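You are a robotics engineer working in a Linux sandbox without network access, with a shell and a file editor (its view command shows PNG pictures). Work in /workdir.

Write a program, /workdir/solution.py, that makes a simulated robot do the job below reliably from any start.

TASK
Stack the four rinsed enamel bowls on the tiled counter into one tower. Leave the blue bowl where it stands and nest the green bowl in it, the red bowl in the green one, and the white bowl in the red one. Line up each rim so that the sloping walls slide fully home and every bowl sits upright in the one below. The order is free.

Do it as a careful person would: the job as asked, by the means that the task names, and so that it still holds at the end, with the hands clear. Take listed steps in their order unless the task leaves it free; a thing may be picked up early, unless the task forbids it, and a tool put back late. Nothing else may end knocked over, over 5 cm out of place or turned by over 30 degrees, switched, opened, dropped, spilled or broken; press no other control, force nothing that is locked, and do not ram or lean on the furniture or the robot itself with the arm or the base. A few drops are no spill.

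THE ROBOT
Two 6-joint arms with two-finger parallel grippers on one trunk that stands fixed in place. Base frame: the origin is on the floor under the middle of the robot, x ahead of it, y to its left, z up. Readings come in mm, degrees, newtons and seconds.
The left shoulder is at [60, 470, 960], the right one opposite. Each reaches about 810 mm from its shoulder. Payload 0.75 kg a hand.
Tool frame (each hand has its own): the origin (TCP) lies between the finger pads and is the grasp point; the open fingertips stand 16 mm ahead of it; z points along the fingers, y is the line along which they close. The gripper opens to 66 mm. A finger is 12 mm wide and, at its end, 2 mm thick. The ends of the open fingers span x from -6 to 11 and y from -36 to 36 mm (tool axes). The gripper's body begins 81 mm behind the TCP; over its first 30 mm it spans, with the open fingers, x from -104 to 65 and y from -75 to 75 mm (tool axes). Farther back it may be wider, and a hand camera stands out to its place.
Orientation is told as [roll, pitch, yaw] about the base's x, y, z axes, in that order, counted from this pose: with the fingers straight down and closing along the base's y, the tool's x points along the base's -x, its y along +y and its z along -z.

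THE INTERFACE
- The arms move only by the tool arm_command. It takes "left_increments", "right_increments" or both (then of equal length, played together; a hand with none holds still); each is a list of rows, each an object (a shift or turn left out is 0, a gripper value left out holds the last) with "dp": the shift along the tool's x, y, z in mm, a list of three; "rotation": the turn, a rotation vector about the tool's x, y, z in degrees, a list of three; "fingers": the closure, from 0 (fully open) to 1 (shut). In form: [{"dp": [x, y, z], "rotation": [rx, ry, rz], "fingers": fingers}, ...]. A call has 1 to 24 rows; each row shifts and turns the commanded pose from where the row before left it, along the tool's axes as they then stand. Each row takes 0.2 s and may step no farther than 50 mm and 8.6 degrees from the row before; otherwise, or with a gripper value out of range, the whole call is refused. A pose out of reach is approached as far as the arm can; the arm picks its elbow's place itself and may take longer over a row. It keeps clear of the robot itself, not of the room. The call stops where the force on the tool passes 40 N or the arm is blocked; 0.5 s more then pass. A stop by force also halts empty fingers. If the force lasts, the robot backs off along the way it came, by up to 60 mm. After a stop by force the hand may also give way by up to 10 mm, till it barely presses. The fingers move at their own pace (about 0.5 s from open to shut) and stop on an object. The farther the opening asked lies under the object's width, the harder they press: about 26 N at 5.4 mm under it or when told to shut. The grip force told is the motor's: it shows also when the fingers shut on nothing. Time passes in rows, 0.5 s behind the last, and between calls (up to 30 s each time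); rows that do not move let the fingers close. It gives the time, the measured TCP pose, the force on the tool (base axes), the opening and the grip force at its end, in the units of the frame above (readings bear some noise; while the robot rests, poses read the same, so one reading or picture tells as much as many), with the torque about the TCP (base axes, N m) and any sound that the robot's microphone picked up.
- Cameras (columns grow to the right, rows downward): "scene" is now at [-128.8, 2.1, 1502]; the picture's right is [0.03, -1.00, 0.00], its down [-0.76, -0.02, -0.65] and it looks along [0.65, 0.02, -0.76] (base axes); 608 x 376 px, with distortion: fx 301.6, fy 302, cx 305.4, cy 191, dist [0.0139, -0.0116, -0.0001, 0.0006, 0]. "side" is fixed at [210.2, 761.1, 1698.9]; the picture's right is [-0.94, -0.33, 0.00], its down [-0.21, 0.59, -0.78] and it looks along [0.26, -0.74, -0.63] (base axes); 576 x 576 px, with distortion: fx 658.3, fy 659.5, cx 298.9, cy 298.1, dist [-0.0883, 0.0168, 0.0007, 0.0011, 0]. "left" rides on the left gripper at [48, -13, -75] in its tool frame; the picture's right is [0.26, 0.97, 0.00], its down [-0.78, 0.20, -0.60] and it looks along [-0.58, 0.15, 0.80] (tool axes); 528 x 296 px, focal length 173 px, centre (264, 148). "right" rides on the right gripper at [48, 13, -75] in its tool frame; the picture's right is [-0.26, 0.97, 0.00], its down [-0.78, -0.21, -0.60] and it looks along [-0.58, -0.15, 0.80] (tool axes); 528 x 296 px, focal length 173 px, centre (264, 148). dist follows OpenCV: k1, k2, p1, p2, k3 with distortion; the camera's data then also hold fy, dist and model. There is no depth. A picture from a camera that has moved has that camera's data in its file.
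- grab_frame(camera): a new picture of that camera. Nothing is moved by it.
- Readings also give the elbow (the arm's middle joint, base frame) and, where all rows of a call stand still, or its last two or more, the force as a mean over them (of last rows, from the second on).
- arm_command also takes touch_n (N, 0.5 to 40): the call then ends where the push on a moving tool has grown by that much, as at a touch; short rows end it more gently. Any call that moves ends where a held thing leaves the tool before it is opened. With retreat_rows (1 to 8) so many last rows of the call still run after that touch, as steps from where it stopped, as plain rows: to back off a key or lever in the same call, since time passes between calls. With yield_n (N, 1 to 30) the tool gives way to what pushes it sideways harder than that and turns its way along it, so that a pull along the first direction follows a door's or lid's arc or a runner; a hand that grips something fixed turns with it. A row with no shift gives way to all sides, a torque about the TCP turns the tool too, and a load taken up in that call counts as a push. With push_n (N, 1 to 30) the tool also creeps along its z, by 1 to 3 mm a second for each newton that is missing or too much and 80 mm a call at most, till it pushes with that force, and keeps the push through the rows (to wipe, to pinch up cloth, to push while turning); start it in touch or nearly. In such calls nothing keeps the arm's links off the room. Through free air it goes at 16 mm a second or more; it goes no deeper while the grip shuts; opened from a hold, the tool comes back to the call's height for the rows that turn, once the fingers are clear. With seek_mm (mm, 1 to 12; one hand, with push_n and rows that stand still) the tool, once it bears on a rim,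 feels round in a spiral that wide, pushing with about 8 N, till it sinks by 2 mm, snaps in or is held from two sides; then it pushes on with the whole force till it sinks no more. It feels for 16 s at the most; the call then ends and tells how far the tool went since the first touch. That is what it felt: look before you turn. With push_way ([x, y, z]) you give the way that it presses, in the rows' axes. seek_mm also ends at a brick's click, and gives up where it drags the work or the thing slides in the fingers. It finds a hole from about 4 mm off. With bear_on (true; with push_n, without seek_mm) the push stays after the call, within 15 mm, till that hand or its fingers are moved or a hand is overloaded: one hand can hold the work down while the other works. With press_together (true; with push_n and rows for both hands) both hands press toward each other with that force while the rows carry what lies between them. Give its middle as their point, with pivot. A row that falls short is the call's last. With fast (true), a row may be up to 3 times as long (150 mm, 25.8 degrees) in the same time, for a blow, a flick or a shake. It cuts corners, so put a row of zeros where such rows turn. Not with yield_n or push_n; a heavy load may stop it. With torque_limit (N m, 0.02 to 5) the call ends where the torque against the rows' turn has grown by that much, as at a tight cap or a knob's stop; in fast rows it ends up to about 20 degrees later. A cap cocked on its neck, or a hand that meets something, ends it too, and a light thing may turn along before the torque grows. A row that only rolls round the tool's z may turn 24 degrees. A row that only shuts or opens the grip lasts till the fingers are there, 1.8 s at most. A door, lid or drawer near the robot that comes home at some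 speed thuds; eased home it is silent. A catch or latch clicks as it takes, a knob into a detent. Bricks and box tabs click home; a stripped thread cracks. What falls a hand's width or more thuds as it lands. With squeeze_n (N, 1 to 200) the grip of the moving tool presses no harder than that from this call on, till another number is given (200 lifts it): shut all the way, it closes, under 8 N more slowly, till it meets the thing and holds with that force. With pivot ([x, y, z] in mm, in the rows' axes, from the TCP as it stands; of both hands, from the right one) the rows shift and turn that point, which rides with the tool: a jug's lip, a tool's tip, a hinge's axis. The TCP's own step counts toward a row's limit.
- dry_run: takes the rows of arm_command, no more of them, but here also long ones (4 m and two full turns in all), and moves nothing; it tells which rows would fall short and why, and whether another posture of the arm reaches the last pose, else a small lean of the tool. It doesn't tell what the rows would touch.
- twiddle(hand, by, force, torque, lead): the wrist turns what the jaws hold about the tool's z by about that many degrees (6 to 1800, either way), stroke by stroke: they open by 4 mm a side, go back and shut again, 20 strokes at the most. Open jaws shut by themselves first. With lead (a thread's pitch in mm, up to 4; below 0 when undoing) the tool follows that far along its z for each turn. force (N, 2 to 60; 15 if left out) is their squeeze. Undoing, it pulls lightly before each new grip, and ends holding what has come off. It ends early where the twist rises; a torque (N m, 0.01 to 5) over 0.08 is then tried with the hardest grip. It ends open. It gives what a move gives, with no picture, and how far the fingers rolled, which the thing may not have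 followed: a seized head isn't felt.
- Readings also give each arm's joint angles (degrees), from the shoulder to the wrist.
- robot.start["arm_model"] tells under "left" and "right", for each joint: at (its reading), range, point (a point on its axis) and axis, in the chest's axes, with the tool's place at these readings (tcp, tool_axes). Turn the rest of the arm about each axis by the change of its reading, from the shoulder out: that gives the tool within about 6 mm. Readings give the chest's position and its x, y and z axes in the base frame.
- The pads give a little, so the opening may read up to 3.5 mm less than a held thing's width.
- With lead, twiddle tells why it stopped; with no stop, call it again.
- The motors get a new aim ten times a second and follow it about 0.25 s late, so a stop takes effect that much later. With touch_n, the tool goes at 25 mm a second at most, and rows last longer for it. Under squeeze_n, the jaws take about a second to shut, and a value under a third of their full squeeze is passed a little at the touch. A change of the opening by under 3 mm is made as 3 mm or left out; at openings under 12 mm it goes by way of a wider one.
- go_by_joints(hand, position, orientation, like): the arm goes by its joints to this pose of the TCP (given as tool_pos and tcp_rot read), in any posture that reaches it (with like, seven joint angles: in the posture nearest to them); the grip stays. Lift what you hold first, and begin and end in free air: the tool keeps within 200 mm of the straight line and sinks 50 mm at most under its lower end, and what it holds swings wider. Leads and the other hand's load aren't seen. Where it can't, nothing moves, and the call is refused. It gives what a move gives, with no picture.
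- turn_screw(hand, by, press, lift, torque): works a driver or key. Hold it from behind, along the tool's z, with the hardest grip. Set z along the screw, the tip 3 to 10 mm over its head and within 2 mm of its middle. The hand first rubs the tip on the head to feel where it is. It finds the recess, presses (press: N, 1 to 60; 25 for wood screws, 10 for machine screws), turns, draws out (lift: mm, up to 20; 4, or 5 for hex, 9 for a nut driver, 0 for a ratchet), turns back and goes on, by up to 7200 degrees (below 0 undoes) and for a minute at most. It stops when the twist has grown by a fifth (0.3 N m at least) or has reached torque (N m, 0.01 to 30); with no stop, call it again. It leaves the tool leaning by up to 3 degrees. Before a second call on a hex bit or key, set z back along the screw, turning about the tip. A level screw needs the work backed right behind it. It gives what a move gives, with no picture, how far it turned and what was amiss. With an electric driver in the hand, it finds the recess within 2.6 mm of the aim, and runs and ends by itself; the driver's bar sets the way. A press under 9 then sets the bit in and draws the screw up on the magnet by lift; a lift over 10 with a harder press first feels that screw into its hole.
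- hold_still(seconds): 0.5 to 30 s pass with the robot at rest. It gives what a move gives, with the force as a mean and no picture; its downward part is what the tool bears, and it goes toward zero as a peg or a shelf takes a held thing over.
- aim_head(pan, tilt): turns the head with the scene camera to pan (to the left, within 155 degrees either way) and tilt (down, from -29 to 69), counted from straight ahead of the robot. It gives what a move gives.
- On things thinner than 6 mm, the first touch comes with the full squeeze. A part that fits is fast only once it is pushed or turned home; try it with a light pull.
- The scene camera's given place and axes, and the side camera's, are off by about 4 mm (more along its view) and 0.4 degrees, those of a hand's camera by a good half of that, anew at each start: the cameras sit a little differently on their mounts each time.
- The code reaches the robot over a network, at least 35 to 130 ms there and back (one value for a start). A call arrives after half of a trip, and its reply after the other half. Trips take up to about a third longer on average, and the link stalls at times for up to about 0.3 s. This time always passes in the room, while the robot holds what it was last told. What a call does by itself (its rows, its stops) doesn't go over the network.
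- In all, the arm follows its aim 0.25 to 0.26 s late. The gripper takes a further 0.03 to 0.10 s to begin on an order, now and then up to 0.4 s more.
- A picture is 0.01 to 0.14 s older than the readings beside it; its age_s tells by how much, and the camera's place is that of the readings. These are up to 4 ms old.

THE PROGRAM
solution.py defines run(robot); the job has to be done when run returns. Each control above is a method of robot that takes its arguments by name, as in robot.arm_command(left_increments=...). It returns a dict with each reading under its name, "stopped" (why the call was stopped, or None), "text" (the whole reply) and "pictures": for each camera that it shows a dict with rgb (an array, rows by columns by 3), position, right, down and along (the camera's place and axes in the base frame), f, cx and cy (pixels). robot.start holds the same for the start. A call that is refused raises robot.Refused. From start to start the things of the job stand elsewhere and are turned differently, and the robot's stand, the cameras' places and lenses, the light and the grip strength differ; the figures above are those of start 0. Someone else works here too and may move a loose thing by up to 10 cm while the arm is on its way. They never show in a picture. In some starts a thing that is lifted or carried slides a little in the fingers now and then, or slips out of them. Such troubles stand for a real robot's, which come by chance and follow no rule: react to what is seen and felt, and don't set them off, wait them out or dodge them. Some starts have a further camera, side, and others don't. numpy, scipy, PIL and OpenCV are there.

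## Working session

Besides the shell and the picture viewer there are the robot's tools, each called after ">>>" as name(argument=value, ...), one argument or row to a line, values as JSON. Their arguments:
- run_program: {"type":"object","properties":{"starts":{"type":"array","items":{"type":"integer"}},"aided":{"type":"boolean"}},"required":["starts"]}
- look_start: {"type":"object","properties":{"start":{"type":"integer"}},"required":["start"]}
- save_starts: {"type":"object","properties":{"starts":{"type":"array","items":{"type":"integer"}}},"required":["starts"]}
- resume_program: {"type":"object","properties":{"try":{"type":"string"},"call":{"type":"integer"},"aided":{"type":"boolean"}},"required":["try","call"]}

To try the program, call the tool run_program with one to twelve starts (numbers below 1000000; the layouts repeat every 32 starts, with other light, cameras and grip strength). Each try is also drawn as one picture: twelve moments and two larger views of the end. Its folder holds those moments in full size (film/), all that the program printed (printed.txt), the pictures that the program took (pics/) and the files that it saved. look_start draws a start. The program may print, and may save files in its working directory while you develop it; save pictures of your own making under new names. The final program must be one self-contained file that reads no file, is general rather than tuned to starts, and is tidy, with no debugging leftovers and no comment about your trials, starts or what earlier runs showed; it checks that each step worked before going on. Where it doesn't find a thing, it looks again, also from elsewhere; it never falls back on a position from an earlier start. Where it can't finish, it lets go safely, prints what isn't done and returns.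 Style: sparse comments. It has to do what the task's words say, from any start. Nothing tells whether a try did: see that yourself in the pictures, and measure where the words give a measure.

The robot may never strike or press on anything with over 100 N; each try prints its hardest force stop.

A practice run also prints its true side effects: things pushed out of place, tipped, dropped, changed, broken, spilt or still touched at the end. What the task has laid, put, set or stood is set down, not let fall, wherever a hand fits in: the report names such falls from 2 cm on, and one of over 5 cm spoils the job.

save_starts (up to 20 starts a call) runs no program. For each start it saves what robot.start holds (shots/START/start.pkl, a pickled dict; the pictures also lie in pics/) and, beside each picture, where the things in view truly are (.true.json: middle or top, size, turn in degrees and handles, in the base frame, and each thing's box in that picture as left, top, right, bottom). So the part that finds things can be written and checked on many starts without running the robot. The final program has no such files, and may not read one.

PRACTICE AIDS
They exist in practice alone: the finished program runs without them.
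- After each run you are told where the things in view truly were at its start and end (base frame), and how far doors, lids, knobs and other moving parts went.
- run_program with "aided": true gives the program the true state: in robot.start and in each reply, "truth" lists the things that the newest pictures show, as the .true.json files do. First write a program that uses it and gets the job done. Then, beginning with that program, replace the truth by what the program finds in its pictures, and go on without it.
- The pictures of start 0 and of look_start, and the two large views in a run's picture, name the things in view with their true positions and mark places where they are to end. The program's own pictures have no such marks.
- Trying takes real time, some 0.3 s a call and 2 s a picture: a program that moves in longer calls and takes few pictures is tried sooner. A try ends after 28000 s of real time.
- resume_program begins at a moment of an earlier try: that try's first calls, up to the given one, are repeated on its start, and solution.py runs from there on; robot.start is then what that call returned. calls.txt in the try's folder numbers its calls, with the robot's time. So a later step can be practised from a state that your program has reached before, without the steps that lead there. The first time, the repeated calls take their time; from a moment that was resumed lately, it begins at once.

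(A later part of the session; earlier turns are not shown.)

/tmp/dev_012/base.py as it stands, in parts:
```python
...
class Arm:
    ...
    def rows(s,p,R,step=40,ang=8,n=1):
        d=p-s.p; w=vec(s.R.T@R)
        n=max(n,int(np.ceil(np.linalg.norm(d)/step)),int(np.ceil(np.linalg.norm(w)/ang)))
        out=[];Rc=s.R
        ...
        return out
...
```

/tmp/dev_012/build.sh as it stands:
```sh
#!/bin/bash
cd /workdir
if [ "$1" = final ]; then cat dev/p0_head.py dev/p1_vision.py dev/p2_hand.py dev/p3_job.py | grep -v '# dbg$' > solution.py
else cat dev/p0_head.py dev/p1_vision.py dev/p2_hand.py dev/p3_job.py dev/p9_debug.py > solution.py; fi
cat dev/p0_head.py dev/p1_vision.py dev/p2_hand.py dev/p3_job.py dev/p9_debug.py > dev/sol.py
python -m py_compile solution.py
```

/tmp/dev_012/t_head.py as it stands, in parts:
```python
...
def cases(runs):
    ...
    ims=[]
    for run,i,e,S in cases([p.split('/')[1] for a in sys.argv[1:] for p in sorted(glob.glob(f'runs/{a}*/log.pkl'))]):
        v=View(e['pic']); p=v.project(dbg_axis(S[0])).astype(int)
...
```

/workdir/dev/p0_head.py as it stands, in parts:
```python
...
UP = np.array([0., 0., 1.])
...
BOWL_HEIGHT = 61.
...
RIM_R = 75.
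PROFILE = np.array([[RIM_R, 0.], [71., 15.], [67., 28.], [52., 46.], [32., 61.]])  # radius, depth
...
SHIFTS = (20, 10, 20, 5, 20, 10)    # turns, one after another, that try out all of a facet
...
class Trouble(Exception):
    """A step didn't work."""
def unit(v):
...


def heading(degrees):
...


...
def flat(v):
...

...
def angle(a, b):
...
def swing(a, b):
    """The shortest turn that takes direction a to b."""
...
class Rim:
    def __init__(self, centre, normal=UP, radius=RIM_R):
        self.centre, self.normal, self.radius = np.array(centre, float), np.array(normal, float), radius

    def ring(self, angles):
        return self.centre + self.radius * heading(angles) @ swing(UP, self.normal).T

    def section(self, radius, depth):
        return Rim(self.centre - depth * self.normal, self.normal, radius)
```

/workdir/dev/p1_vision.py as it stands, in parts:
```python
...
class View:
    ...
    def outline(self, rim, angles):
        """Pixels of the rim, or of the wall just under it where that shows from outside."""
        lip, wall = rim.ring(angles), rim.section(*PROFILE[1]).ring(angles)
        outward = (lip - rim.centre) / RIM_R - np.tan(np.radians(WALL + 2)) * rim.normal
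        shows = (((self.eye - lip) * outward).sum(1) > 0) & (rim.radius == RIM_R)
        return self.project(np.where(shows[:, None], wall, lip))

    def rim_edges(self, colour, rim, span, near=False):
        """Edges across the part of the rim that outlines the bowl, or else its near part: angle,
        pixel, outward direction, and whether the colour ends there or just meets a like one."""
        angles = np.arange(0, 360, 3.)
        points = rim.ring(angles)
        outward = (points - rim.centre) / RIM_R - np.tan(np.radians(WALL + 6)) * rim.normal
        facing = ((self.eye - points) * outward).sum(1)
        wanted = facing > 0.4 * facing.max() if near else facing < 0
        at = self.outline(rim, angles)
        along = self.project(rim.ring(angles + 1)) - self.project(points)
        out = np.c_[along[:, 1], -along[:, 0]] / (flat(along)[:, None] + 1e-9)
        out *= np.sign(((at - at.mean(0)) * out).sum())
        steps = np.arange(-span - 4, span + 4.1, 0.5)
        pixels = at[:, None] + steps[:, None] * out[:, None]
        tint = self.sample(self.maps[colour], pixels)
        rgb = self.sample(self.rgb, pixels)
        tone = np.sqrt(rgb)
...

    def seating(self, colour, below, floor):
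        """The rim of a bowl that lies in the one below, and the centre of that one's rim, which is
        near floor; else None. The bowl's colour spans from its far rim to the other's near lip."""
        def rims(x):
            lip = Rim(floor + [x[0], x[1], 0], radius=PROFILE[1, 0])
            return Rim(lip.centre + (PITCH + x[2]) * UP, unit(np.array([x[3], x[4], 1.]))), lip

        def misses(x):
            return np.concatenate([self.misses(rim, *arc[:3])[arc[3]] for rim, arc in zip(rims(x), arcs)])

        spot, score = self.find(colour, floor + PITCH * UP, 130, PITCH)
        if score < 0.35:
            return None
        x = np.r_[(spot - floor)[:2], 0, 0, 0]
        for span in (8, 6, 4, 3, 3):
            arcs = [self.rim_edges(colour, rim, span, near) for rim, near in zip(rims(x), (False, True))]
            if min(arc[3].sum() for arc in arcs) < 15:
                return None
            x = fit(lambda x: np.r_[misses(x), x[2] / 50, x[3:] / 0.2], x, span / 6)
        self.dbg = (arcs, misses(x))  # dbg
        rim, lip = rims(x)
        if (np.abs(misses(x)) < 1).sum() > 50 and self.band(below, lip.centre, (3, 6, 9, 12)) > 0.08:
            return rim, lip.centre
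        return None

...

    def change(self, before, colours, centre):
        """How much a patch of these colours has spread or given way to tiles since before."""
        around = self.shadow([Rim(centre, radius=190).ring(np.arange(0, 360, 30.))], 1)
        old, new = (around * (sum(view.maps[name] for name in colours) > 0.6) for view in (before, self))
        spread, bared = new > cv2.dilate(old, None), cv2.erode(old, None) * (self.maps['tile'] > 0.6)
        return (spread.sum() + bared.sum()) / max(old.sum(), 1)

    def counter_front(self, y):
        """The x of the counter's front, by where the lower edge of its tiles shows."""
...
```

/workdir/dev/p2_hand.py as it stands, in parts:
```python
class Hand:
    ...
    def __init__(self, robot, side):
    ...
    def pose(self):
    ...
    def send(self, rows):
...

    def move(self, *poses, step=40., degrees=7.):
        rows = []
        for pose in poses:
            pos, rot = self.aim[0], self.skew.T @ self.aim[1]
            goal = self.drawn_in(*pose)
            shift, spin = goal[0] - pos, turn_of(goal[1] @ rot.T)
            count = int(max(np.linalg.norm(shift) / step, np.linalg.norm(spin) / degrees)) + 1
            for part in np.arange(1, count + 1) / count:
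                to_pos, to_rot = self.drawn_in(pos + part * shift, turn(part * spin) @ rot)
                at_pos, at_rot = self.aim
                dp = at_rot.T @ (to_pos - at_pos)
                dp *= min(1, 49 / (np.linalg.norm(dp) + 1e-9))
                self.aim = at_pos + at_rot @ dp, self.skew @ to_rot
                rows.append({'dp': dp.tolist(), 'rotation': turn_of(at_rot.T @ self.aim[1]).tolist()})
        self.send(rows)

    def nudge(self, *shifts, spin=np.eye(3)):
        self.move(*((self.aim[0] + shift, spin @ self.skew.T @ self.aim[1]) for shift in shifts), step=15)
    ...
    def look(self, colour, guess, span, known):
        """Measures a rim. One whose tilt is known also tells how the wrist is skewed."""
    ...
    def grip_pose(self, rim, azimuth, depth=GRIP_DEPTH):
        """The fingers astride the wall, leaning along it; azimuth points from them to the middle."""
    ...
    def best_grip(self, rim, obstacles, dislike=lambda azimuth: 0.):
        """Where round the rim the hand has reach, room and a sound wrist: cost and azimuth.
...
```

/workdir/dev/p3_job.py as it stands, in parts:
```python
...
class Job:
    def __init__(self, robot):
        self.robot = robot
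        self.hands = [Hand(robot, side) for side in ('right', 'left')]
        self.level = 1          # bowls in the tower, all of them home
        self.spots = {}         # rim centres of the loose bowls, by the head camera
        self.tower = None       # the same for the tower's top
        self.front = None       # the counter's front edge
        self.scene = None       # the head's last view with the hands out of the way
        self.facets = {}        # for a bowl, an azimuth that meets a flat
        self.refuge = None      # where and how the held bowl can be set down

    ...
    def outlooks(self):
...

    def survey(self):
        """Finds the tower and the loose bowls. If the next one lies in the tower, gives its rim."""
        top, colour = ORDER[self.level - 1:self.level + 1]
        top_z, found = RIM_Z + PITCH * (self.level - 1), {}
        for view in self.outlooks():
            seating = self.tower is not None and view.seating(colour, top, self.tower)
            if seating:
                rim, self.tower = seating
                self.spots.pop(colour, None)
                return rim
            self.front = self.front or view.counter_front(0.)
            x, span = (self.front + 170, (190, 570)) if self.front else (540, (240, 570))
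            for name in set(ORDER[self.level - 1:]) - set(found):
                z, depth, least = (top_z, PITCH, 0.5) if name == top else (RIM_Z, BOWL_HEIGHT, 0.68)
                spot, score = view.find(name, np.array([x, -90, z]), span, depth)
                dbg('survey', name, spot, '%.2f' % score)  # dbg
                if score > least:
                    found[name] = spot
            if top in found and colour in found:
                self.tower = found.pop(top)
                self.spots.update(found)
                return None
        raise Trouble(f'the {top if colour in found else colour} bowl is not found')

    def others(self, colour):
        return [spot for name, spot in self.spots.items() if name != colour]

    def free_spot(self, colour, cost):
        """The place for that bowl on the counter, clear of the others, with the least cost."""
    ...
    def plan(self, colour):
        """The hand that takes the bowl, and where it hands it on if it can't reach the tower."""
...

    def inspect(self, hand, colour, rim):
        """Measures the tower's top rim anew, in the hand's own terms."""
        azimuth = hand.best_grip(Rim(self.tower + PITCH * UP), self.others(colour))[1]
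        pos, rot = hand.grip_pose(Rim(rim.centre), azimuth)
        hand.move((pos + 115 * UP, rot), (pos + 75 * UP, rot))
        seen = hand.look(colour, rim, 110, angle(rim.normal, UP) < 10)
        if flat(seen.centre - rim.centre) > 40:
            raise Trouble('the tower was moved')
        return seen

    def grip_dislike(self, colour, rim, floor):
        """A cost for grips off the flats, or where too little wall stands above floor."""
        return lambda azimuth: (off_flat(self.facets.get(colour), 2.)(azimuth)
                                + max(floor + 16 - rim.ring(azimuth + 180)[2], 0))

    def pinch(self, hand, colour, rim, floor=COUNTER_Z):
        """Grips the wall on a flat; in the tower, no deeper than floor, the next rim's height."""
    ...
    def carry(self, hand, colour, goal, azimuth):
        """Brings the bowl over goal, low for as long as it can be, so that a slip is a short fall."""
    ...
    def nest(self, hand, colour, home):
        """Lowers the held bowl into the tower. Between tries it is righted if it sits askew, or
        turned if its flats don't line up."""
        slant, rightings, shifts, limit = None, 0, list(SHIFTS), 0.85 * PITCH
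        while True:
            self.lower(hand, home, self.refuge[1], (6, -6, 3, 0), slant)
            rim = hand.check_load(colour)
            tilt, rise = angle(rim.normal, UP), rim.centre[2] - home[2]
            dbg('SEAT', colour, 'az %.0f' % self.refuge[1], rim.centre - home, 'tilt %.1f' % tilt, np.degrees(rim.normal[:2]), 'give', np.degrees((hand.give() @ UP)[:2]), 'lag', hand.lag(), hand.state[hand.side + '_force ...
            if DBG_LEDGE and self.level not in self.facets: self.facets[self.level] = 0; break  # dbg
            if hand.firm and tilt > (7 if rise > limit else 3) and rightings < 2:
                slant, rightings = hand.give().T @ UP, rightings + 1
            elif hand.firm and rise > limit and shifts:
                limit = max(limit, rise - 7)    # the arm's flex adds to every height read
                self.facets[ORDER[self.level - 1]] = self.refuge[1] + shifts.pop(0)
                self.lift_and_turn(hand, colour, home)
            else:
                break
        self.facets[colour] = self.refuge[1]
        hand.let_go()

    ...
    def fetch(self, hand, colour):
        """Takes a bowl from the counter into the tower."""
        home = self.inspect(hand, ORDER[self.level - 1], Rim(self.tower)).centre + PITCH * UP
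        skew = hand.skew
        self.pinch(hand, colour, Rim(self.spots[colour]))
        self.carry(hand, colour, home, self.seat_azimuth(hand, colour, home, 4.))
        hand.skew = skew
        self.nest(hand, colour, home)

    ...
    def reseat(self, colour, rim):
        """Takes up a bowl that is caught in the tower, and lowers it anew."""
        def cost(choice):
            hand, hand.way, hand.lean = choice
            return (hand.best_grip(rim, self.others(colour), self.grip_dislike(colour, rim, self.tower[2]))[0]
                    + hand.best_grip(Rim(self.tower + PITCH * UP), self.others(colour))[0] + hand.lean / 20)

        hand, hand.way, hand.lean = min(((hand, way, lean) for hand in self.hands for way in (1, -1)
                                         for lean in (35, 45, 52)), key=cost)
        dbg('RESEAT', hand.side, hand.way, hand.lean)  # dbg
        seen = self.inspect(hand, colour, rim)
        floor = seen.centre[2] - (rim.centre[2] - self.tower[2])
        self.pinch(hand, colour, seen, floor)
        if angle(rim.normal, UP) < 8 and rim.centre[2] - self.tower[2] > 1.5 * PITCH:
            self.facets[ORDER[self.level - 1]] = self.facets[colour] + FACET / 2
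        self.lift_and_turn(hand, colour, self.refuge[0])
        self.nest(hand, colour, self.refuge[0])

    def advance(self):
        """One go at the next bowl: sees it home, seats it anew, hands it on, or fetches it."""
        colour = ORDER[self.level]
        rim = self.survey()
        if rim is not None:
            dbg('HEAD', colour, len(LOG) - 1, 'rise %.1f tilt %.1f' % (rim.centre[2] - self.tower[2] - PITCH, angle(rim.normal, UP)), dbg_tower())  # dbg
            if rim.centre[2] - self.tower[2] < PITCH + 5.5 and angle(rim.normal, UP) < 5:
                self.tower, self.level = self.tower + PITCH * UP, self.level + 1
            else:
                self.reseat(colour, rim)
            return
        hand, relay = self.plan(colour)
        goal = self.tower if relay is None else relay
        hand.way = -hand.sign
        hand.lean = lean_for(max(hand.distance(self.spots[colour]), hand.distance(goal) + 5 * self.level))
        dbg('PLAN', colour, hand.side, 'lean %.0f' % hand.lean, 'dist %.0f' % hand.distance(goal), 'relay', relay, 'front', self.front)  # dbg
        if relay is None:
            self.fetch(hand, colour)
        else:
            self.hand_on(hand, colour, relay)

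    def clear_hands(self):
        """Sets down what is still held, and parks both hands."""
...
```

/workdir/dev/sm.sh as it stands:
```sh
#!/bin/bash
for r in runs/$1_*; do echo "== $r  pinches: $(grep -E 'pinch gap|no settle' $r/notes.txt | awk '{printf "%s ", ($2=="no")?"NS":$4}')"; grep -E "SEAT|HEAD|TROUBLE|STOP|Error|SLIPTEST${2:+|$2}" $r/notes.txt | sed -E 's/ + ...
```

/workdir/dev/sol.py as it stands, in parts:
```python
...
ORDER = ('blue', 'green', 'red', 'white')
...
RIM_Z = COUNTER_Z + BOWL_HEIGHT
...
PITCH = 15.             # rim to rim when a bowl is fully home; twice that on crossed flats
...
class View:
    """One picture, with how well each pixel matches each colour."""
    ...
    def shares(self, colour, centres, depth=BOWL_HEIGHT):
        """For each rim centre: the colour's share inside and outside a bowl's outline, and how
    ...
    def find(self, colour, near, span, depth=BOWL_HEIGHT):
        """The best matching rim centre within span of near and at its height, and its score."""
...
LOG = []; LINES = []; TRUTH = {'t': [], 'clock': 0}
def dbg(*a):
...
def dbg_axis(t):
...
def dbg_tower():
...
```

View /workdir/v.png

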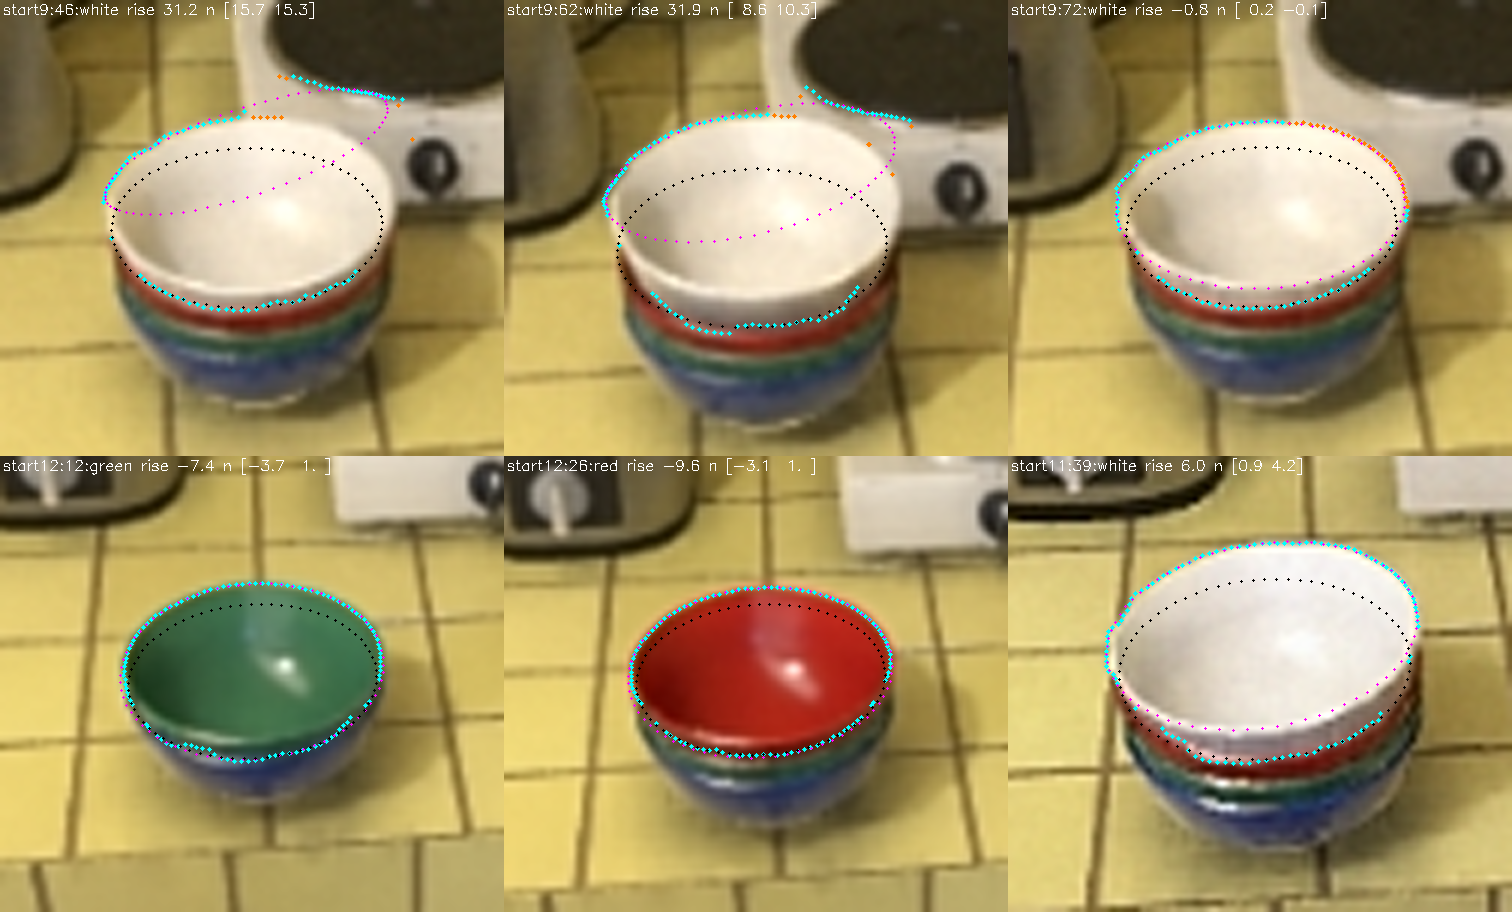

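```bash
cd /workdir && for r in runs/015_* runs/016_* runs/017_*; do echo "== $r"; grep -A1 -E "PLAN.*relay None" $r/notes.txt | grep -v '^--' | paste - - | sed -E 's/ +/ /g; s/\[ /[/g' | awk '{printf "  %s %s l%s", $3,$4,$6; s=$0; sub(/.* n \[/,"n [",s); sub(/tipdepth [^ ]* /,"",s); sub(/yaw.*/,"",s); print " " s}'; done | cut -c1-120 | awk '/==/{h=$0;next}{k=h" "$2; a[k]=a[k]"\n"$0; n[k]++}END{for(k in a) if(n[k]>1) print k a[k]}' | head -90
```

```text
== runs/017_start7 right
  green right l40 n [-1.1 1.4] sup 89 gap 65.9 | vs true [3.5 -0.3 -6.6] tilt 0 
  white right l42 n [-0.9 0.7] sup 65 gap 24.0 | vs true [4. -0.4 -5.8] tilt 0 
== runs/016_start17 left
  green left l48 n [-0.2 1.5] sup 73 gap 66.0 | vs true [-0.2 -5.3 7.9] tilt 0 
  red left l48 n [-1.7 3.9] sup 76 gap 24.2 | vs true [-0.3 -3.9 5.9] tilt 0 
  white left l49 n [-1.1 2.7] sup 72 gap 24.2 | vs true [1. -4.2 7.5] tilt 0 
== runs/015_start6 left
  green left l52 n [-0.8 0.3] sup 78 gap 66.0 | vs true [-1. -3.4 -4.9] tilt 0 
  red left l52 n [-4.8 0.1] sup 70 gap 24.2 | vs true [-1.2 -3.4 -6.9] tilt 2 
== runs/017_start10 right
  green right l36 n [-5.4 0.8] sup 90 gap 66.0 | vs true [-2.1 15.7 -1.3] tilt 0 
  white right l38 n [-5.1 0.5] sup 70 gap 24.1 | vs true [-1.8 16.6 0.2] tilt 0 
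== runs/017_start8 right
  green right l43 n [1.5 1.1] sup 86 gap 65.9 | vs true [2.2 -7.3 -5. ] tilt 0 
  white right l48 n [1.3 1.2] sup 48 gap 24.1 | vs true [1.4 -6.7 -5. ] tilt 0 
== runs/017_start19 right
  green right l51 n [-0.4 -2.6] sup 80 gap 66.0 | vs true [-0.7 2.7 8.1] tilt 0 
  red right l52 n [-0.4 -2.5] sup 65 gap 23.4 | vs true [-1.6 3.6 8.7] tilt 0 
  white right l53 n [-0.5 -1.5] sup 72 gap 24.3 | vs true [-2.1 4.1 9. ] tilt 2 
== runs/016_start4 right
  green right l43 n [-3.1 2.8] sup 82 gap 66.0 | vs true [2.9 4.4 -4.3] tilt 0 
  white right l44 n [-2.9 2.8] sup 62 gap 24.1 | vs true [3.6 3.7 -3.2] tilt 0 
== runs/015_start0 right
  green right l41 n [0. 0.9] sup 89 gap 65.9 | vs true [1.7 -1.3 -4.8] tilt 0 
  white right l41 n [-1. 0.5] sup 59 gap 24.1 | vs true [1.9 -1.3 -3.9] tilt 0 
== runs/017_start11 right
  green right l42 n [-0.7 -2.1] sup 82 gap 66.1 | vs true [-1.5 8.5 4.7] tilt 0 
  white right l46 n [-1.7 0.2] sup 67 gap 23.8 | vs true [-2.1 8.5 6.4] tilt 3 
== runs/016_start6 left
  green left l52 n [-0.2 0.2] sup 77 gap 66.0 | vs true [-2.2 -3.4 -5.1] tilt 0 
  red left l53 n [-3.9 0.1] sup 67 gap 24.2 | vs true [-1.8 -3. -5.7] tilt 1 
  red left l53 n [-2.7 1.2] sup 81 gap 39.6 | vs true [-2.6 -2.6 -6.5] tilt 1 
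  white left l53 n [-3.4 0.3] sup 72 gap 24.4 | vs true [-0.2 -3.5 -6.4] tilt 1 
== runs/015_start22 left
  green left l52 n [-2.6 -5.5] sup 58 gap 65.9 | vs true [-2. -4.5 -6.7] tilt 0 
  red left l52 n [-4.6 -3.5] sup 63 gap 24.4 | vs true [-2.9 -2.3 -11.2] tilt 1 
  white left l52 n [-3.4 -4.3] sup 59 gap 24.1 | vs true [-2.1 -3.2 -11.7] tilt 1 
== runs/015_start14 right
  green right l45 n [1.8 -1. ] sup 82 gap 66.1 | vs true [2.7 -3.5 -4.4] tilt 0 
  white right l45 n [2.1 -1.2] sup 59 gap 24.3 | vs true [2.9 -3.9 -3.6] tilt 0 
== runs/017_start9 right
  green right l42 n [-1.5 1.8] sup 89 gap 65.9 | vs true [3.4 4.7 -11.1] tilt 0 
  white right l44 n [-1.5 2.2] sup 64 gap 24.1 | vs true [3.6 5.2 -8.1] tilt 0 
== runs/015_start2 left
  green left l50 n [1.4 1.9] sup 80 gap 66.1 | vs true [-2. -2.1 -1.2] tilt 0 
  red left l50 n [0.2 3.3] sup 81 gap 24.3 | vs true [-2.8 -0.8 -2.1] tilt 0 
  white left l50 n [0.7 2.7] sup 73 gap 24.1 | vs true [-1.4 -1.1 0.4] tilt 0 
== runs/017_start12 right
  green right l46 n [-3.3 -0.5] sup 87 gap 66.0 | vs true [-2.3 13.8 7.8] tilt 0 
  white right l49 n [-3.4 -0.5] sup 71 gap 24.1 | vs true [-2.8 12.9 8.8] tilt 0 
== runs/016_start5 left
  green left l49 n [0.6 0.2] sup 76 gap 65.9 | vs true [-7.2 -5.8 2.3] tilt 0 
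  red left l50 n [-0.9 2. ] sup 76 gap 23.8 | vs true [-8.3 -4.9 -0. ] tilt 0 
  white left l50 n [-0.6 1.6] sup 71 gap 24.2 | vs true [-7.6 -4.7 1.7] tilt 0 
== runs/017_start18 left
  green left l50 n [0.3 0.9] sup 79 gap 65.9 | vs true [1.9 -4. 0.5] tilt 0 
  red left l45 n [-0.3 1.9] sup 58 gap 24.2 | vs true [2. -3. 0.1] tilt 0 
  white left l49 n [0.6 1.2] sup 53 gap 24.2 | vs true [2.7 -3.4 2.1] tilt 0 
== runs/017_start15 right
  green right l50 n [-1.6 1.4] sup 85 gap 66.1 | vs true [-2.2 4.6 -2.9] tilt 0 
  white right l52 n [-1.5 0.5] sup 64 gap 24.4 | vs true [-2.1 3.5 -3.8] tilt 0 
== runs/016_start13 left
  green left l48 n [1. 0.5] sup 71 gap 66.0 | vs true [2.9 -1.9 -5.5] tilt 0 
  red left l48 n [-0.2 3.2] sup 77 gap 24.1 | vs true [3.3 -1.7 -6.4] tilt 0 
  white left l49 n [0.4 2.5] sup 80 gap 24.1 | vs true [3.4 -1.4 -5.5] tilt 0 
== runs/017_start16 right
  green right l44 n [0.3 1.7] sup 79 gap 65.9 | vs true [4.6 -3.5 -5.9] tilt 0 
  green right l44 n [0.1 1.7] sup 60 gap 23.8 | vs true [4.7 -3.8 -5.5] tilt 0 
  white right l46 n [-0.1 0.8] sup 61 gap 24.5 | vs true [3.9 -3.3 -4.6] tilt 1 
== runs/016_start1 right
  green right l46 n [-2.1 1.6] sup 81 gap 66.0 | vs true [0.6 2.3 -2.8] tilt 0 
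  red right l46 n [-2.4 1.7] sup 64 gap 24.2 | vs true [-0.3 1.7 -1.8] tilt 0 
  white right l46 n [-3.5 1.9] sup 69 gap 24.2 | vs true [0.5 2.5 -2. ] tilt 2 
== runs/015_start14 left
  red left l35 n [2.2 0.6] sup 90 gap 66.1 | vs true [-6.3 11.5 -8.4] tilt 1 
  white left l44 n [3.8 0.2] sup 47 gap 23.9 | vs true [-3.6 14.5 -10.3] tilt 0 
== runs/017_start16 left
  red left l47 n [-0.7 1.7] sup 83 gap 65.9 | vs true [1.1 -1.7 -2.8] tilt 0 
  red left l47 n [-0.6 1.1] sup 60 gap 24.0 | vs true [1.3 -1.5 -2.9] tilt 0 
```

```bash
cd /workdir && cat > dev/t_cov.py <<'E'
import sys,glob; sys.path.insert(0,'dev')
from t_head import *
from multiprocessing import Pool
def one(run):
    out=[]
    for run,i,e,S in cases([run]):
        v=View(e['pic']); c=dbg_axis(S[0])
        col=max(ORDER[1:],key=lambda k:v.shares(k,c[None],15)[0][0]); lv=ORDER.index(col); fz=RIM_Z+PITCH*(lv-1)
        spot,sc=v.find(col,np.r_[c[:2]+[20,-20],fz+PITCH],130,PITCH)
        _,sb=v.find(ORDER[lv-1],np.array([560,-90,fz]),(190,570),PITCH)
        out.append((run,i,col,c[2]-fz-PITCH,S[0]['tilt'],sc,sb,spot[:2]-c[:2]))
    return out
with Pool(2) as P: R=sum(P.map(one,[p.split('/')[1] for a in sys.argv[1:] for p in sorted(glob.glob(f'runs/{a}*/log.pkl'))]),[])
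for col in ORDER[1:]:
    A=[r for r in R if r[2]==col]
    print(col,len(A),'own score',np.percentile([r[5] for r in A],[0,5,50]).round(2).tolist(),'covered score',np.percentile([r[6] for r in A],[50,95,100]).round(2).tolist(),'err',np.abs([r[7] for r in A]).max(0))
for r in R:
    if r[3]>5 or r[5]<0.7 or r[6]>0.35: print('%s:%d %s rise %.0f t%d own %.2f covered %.2f'%r[:7],r[7])
E
python dev/t_cov.py 012 013 015 016 017; grep -h "survey" runs/01[567]*/notes.txt | awk '{c=$3; s=$NF; if(!(c in m)||s<m[c])m[c]=s; print c,s}' | sort -k1,1 -k2,2n | awk '{if(n[$1]++<6) printf "%s:%s ",$1,$2}'
```

```text
green 35 own score [0.64, 0.89, 0.99] covered score [0.07, 0.1, 0.1] err [47.8  9.4]
red 34 own score [0.93, 0.94, 0.97] covered score [0.18, 0.21, 0.22] err [20.7 10.7]
white 35 own score [0.56, 0.6, 0.84] covered score [0.34, 0.51, 0.53] err [22. 12.]
012_start13:22 green rise 15 t3 own 0.64 covered 0.10 [47.8  8.8]
012_start13:64 white rise 2 t2 own 0.87 covered 0.41 [22.  7.]
012_start6:61 white rise 1 t1 own 0.84 covered 0.49 [10.  4.]
013_start3:33 white rise 16 t24 own 0.56 covered 0.25 [5.3 1.3]
015_start22:62 white rise 1 t1 own 0.85 covered 0.44 [10. 12.]
016_start13:49 white rise 1 t1 own 0.85 covered 0.41 [20.  6.]
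016_start17:49 white rise 0 t0 own 0.79 covered 0.36 [11. 11.]
016_start6:74 white rise 4 t5 own 0.64 covered 0.52 [10.  4.]
016_start6:82 white rise 0 t0 own 0.91 covered 0.51 [9. 7.]
017_start11:39 white rise 3 t4 own 0.95 covered 0.36 [18.3 -2.3]
017_start11:45 white rise 0 t0 own 0.98 covered 0.36 [18.  -2.7]
017_start12:38 white rise 0 t0 own 0.99 covered 0.53 [-3. -1.]
017_start19:52 white rise 1 t1 own 0.78 covered 0.37 [5.6 3.5]
017_start9:54 white rise 14 t17 own 0.61 covered 0.16 [ 1.4 11.2]
017_start9:62 white rise 16 t4 own 0.57 covered 0.19 [7. 7.]
blue:0.02 blue:0.74 blue:0.75 blue:0.75 blue:0.76 blue:0.77 green:0.84 green:0.85 green:0.87 green:0.87 green:0.89 green:0.89 red:0.84 red:0.84 red:0.88 red:0.88 red:0.88 red:0.88 white:0.72 white:0.73 white:0.73 white:0.73 white:0.78 white:0.78 
```

```bash
cd /workdir && grep -B3 -A6 "survey blue.* 0.02" runs/01[567]*/notes.txt | cut -c1-170; cp -r dev /tmp/dev_017; cp solution.py /tmp/sol_017.py
```

```text
runs/017_start15/notes.txt- 72.2 survey white [ 440.8 -443.4  981. ] 0.99
runs/017_start15/notes.txt- 72.2 survey red [425.  332.8 981. ] 0.91
runs/017_start15/notes.txt- 72.2 survey green [554.1  61.2 981. ] 0.97
runs/017_start15/notes.txt: 72.2 survey blue [533.5  44.3 981. ] 0.02
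runs/017_start15/notes.txt- 74.0 HEAD green 18 rise -3.2 tilt 3.0 TRUE (532,53,996 t0 y34)
runs/017_start15/notes.txt- 75.5 survey white [ 440.8 -443.4  981. ] 0.98
runs/017_start15/notes.txt- 75.5 survey red [425.  332.8 981. ] 0.90
runs/017_start15/notes.txt- 75.5 survey green [529.3  59.2 996. ] 0.97
runs/017_start15/notes.txt- 75.5 PLAN red left lean 37 dist 624 relay None front 328.0
runs/017_start15/notes.txt- 79.6   look 20 green vs guess [  6.7   4.5 -11.5] n [4.6 3.7] sup 91 tipdepth -81.6 gap 66.1 | vs true [  4.   10.7 -11.5] tilt 0 yaw 34.0
```

```bash
cd /workdir && python - <<'E'
def sub(f,a,b):
    s=open(f).read(); assert s.count(a)==1,(f,a,s.count(a)); open(f,'w').write(s.replace(a,b))
def cut(f,a,b,new=''):
    s=open(f).read(); i=s.index(a); j=s.index(b,i); open(f,'w').write(s[:i]+new+s[j:])
f='dev/p0_head.py'
sub(f,'''    def __init__(self, centre, normal=UP, radius=RIM_R):
        self.centre, self.normal, self.radius = np.array(centre, float), np.array(normal, float), radius

    def ring(self, angles):
        return self.centre + self.radius * heading(angles) @ swing(UP, self.normal).T

    def section(self, radius, depth):
        return Rim(self.centre - depth * self.normal, self.normal, radius)
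''','''    def __init__(self, centre, normal=UP):
        self.centre, self.normal = np.array(centre, float), np.array(normal, float)

    def ring(self, angles, radius=RIM_R, depth=0.):
        return self.centre + (radius * heading(angles) - depth * UP) @ swing(UP, self.normal).T
''')
f='dev/p1_vision.py'
cut(f,"    def seating(","    def change(")
sub(f,"rim.section(*PROFILE[1]).ring(angles)","rim.ring(angles, *PROFILE[1])")
sub(f,"shows = (((self.eye - lip) * outward).sum(1) > 0) & (rim.radius == RIM_R)","shows = ((self.eye - lip) * outward).sum(1) > 0")
sub(f,'''    def rim_edges(self, colour, rim, span, near=False):
        """Edges across the part of the rim that outlines the bowl, or else its near part: angle,
        pixel, outward direction, and whether the colour ends there or just meets a like one."""''',
'''    def rim_edges(self, colour, rim, span):
        """Edges across the part of the rim that outlines the bowl: angle, pixel, outward
        direction, and whether the colour ends there or just meets a like one."""''')
sub(f,'''        facing = ((self.eye - points) * outward).sum(1)
        wanted = facing > 0.4 * facing.max() if near else facing < 0
''','''        wanted = ((self.eye - points) * outward).sum(1) < 0
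''')
sub(f,"Rim(centre, radius=190).ring(np.arange(0, 360, 30.))","Rim(centre).ring(np.arange(0, 360, 30.), 190)")
f='dev/p3_job.py'
sub(f,"        self.refuge = None ","        self.datum = None       # the hand that measured the tower's top, and its own terms then\n        self.refuge = None ")
cut(f,"    def survey(self):","    def others(",'''    def survey(self):
        """Finds the tower and the loose bowls; tells whether the next one lies in the tower."""
        top, colour = ORDER[self.level - 1:self.level + 1]
        found = {}
        for view in self.outlooks():
            self.front = self.front or view.counter_front(0.)
            x, span = (self.front + 170, (190, 570)) if self.front else (540, (240, 570))
            for name in set(ORDER[self.level - 1:]) - set(found):
                raised = PITCH * (self.level - 1) * (name == top)
                spot, score = view.find(name, np.array([x, -90, RIM_Z + raised]), span,
                                        PITCH if raised else BOWL_HEIGHT)
                dbg('survey', name, spot, '%.2f' % score)  # dbg
                if score > 0.66:
                    found[name] = spot
            if top in found and colour in found:
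                self.tower = found.pop(top)
                self.spots.update(found)
                return False
            if top not in found and self.datum:
                spot, score = view.find(colour, self.tower + PITCH * UP, 130, PITCH)
                dbg('survey nested', colour, spot, '%.2f' % score)  # dbg
                if score > 0.45:
                    self.tower = spot - PITCH * UP
                    self.spots.pop(colour, None)
                    return True
        raise Trouble(f'the {top if colour in found else colour} bowl is not found')

''')
cut(f,"    def inspect(self","    def grip_dislike(",'''    def inspect(self, hand, colour, rim, known):
        """Measures the tower's top rim from above, in the hand's own terms."""
        azimuth = hand.best_grip(Rim(self.tower + PITCH * UP), self.others(colour))[1]
        pos, rot = hand.grip_pose(Rim(rim.centre), azimuth)
        hand.move((pos + 115 * UP, rot), (pos + 75 * UP, rot), gap=66)
        return hand.look(colour, rim, 110, known)

    def gauge(self, colour):
        """The rim of the bowl that lies in the tower, measured just as the one under it was."""
        hand, hand.lean, hand.skew, offset = self.datum
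        for _ in range(3):
            seen = self.inspect(hand, colour, Rim(self.tower + offset + PITCH * UP), False)
            shift = (seen.centre - 35 * seen.normal - offset - self.tower) * [1, 1, 0]
            self.tower = self.tower + shift
            if flat(shift) < 25:
                return Rim(seen.centre - offset, seen.normal)
        raise Trouble('the tower was moved')

''')
cut(f,"        home = self.inspect(hand, ORDER[self.level - 1]","        self.pinch(hand, colour, Rim(self.spots[colour]))\n        self.carry(hand, colour, home",
'''        top = self.inspect(hand, ORDER[self.level - 1], Rim(self.tower), True).centre
        if flat(top - self.tower) > 40:
            raise Trouble('the tower was moved')
        home, skew = top + PITCH * UP, hand.skew
        self.datum = hand, hand.lean, skew, top - self.tower
''')
sub(f,'''        dbg('RESEAT', hand.side, hand.way, hand.lean)  # dbg
        seen = self.inspect(hand, colour, rim)
''','''        dbg('RESEAT', hand.side, hand.way, hand.lean)  # dbg
        seen = self.inspect(hand, colour, rim, True)
''')
sub(f,'''        hand, hand.way, hand.lean = min(((hand''','''        self.clear_hands()
        hand, hand.way, hand.lean = min(((hand''')
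cut(f,"        rim = self.survey()","        hand, relay = self.plan(colour)",'''        if self.survey():
            rim = self.gauge(colour)
            rise, tilt = rim.centre[2] - self.tower[2] - PITCH, angle(rim.normal, UP)
            dbg('GAUGE', colour, len(LOG) - 1, 'rise %.1f tilt %.1f' % (rise, tilt), np.degrees(rim.normal[:2]), dbg_tower())  # dbg
            if rise < -9:
                raise Trouble(f'the {colour} bowl is not in the tower')
            if max(rise, 0) + tilt < 7.5:
                self.tower, self.level, self.datum = self.tower + PITCH * UP, self.level + 1, None
            else:
                self.reseat(colour, rim)
            return
''')
sub(f,"        slant, rightings, shifts, limit = None, 0, list(SHIFTS), 0.85 * PITCH\n",
"        home = home - 3 * unit(hand.pose()[1][:, 2] * [1, 1, 0])    # the press pushes the hand ahead\n        slant, rightings, shifts, limit = None, 0, list(SHIFTS), 0.85 * PITCH\n")
f='dev/p2_hand.py'
sub(f,"def move(self, *poses, step=40., degrees=7.):","def move(self, *poses, step=40., degrees=7., gap=None):")
sub(f,"        self.send(rows)\n\n    def nudge","        if gap is not None:\n            rows[0]['fingers'] = 1 - gap / 66\n        self.send(rows)\n\n    def nudge")
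sub('dev/sm.sh',"SEAT|HEAD|","SEAT|HEAD|GAUGE|")
E
dev/build.sh; grep -n "section\|radius" dev/p[123]*.py; sed -n '/def reseat/,/def clear_hands/p' dev/p3_job.py
```

```text
    def reseat(self, colour, rim):
        """Takes up a bowl that is caught in the tower, and lowers it anew."""
        def cost(choice):
            hand, hand.way, hand.lean = choice
            return (hand.best_grip(rim, self.others(colour), self.grip_dislike(colour, rim, self.tower[2]))[0]
                    + hand.best_grip(Rim(self.tower + PITCH * UP), self.others(colour))[0] + hand.lean / 20)

        self.clear_hands()
        hand, hand.way, hand.lean = min(((hand, way, lean) for hand in self.hands for way in (1, -1)
                                         for lean in (35, 45, 52)), key=cost)
        dbg('RESEAT', hand.side, hand.way, hand.lean)  # dbg
        seen = self.inspect(hand, colour, rim, True)
        floor = seen.centre[2] - (rim.centre[2] - self.tower[2])
        self.pinch(hand, colour, seen, floor)
        if angle(rim.normal, UP) < 8 and rim.centre[2] - self.tower[2] > 1.5 * PITCH:
            self.facets[ORDER[self.level - 1]] = self.facets[colour] + FACET / 2
        self.lift_and_turn(hand, colour, self.refuge[0])
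        self.nest(hand, colour, self.refuge[0])

    def advance(self):
        """One go at the next bowl: sees it home, seats it anew, hands it on, or fetches it."""
        colour = ORDER[self.level]
        if self.survey():
            rim = self.gauge(colour)
            rise, tilt = rim.centre[2] - self.tower[2] - PITCH, angle(rim.normal, UP)
            dbg('GAUGE', colour, len(LOG) - 1, 'rise %.1f tilt %.1f' % (rise, tilt), np.degrees(rim.normal[:2]), dbg_tower())  # dbg
            if rise < -9:
                raise Trouble(f'the {colour} bowl is not in the tower')
            if max(rise, 0) + tilt < 7.5:
                self.tower, self.level, self.datum = self.tower + PITCH * UP, self.level + 1, None
            else:
                self.reseat(colour, rim)
            return
        hand, relay = self.plan(colour)
        goal = self.tower if relay is None else relay
        hand.way = -hand.sign
        hand.lean = lean_for(max(hand.distance(self.spots[colour]), hand.distance(goal) + 5 * self.level))
        dbg('PLAN', colour, hand.side, 'lean %.0f' % hand.lean, 'dist %.0f' % hand.distance(goal), 'relay', relay, 'front', self.front)  # dbg
        if relay is None:
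            self.fetch(hand, colour)
        else:
            self.hand_on(hand, colour, relay)

    def clear_hands(self):
```

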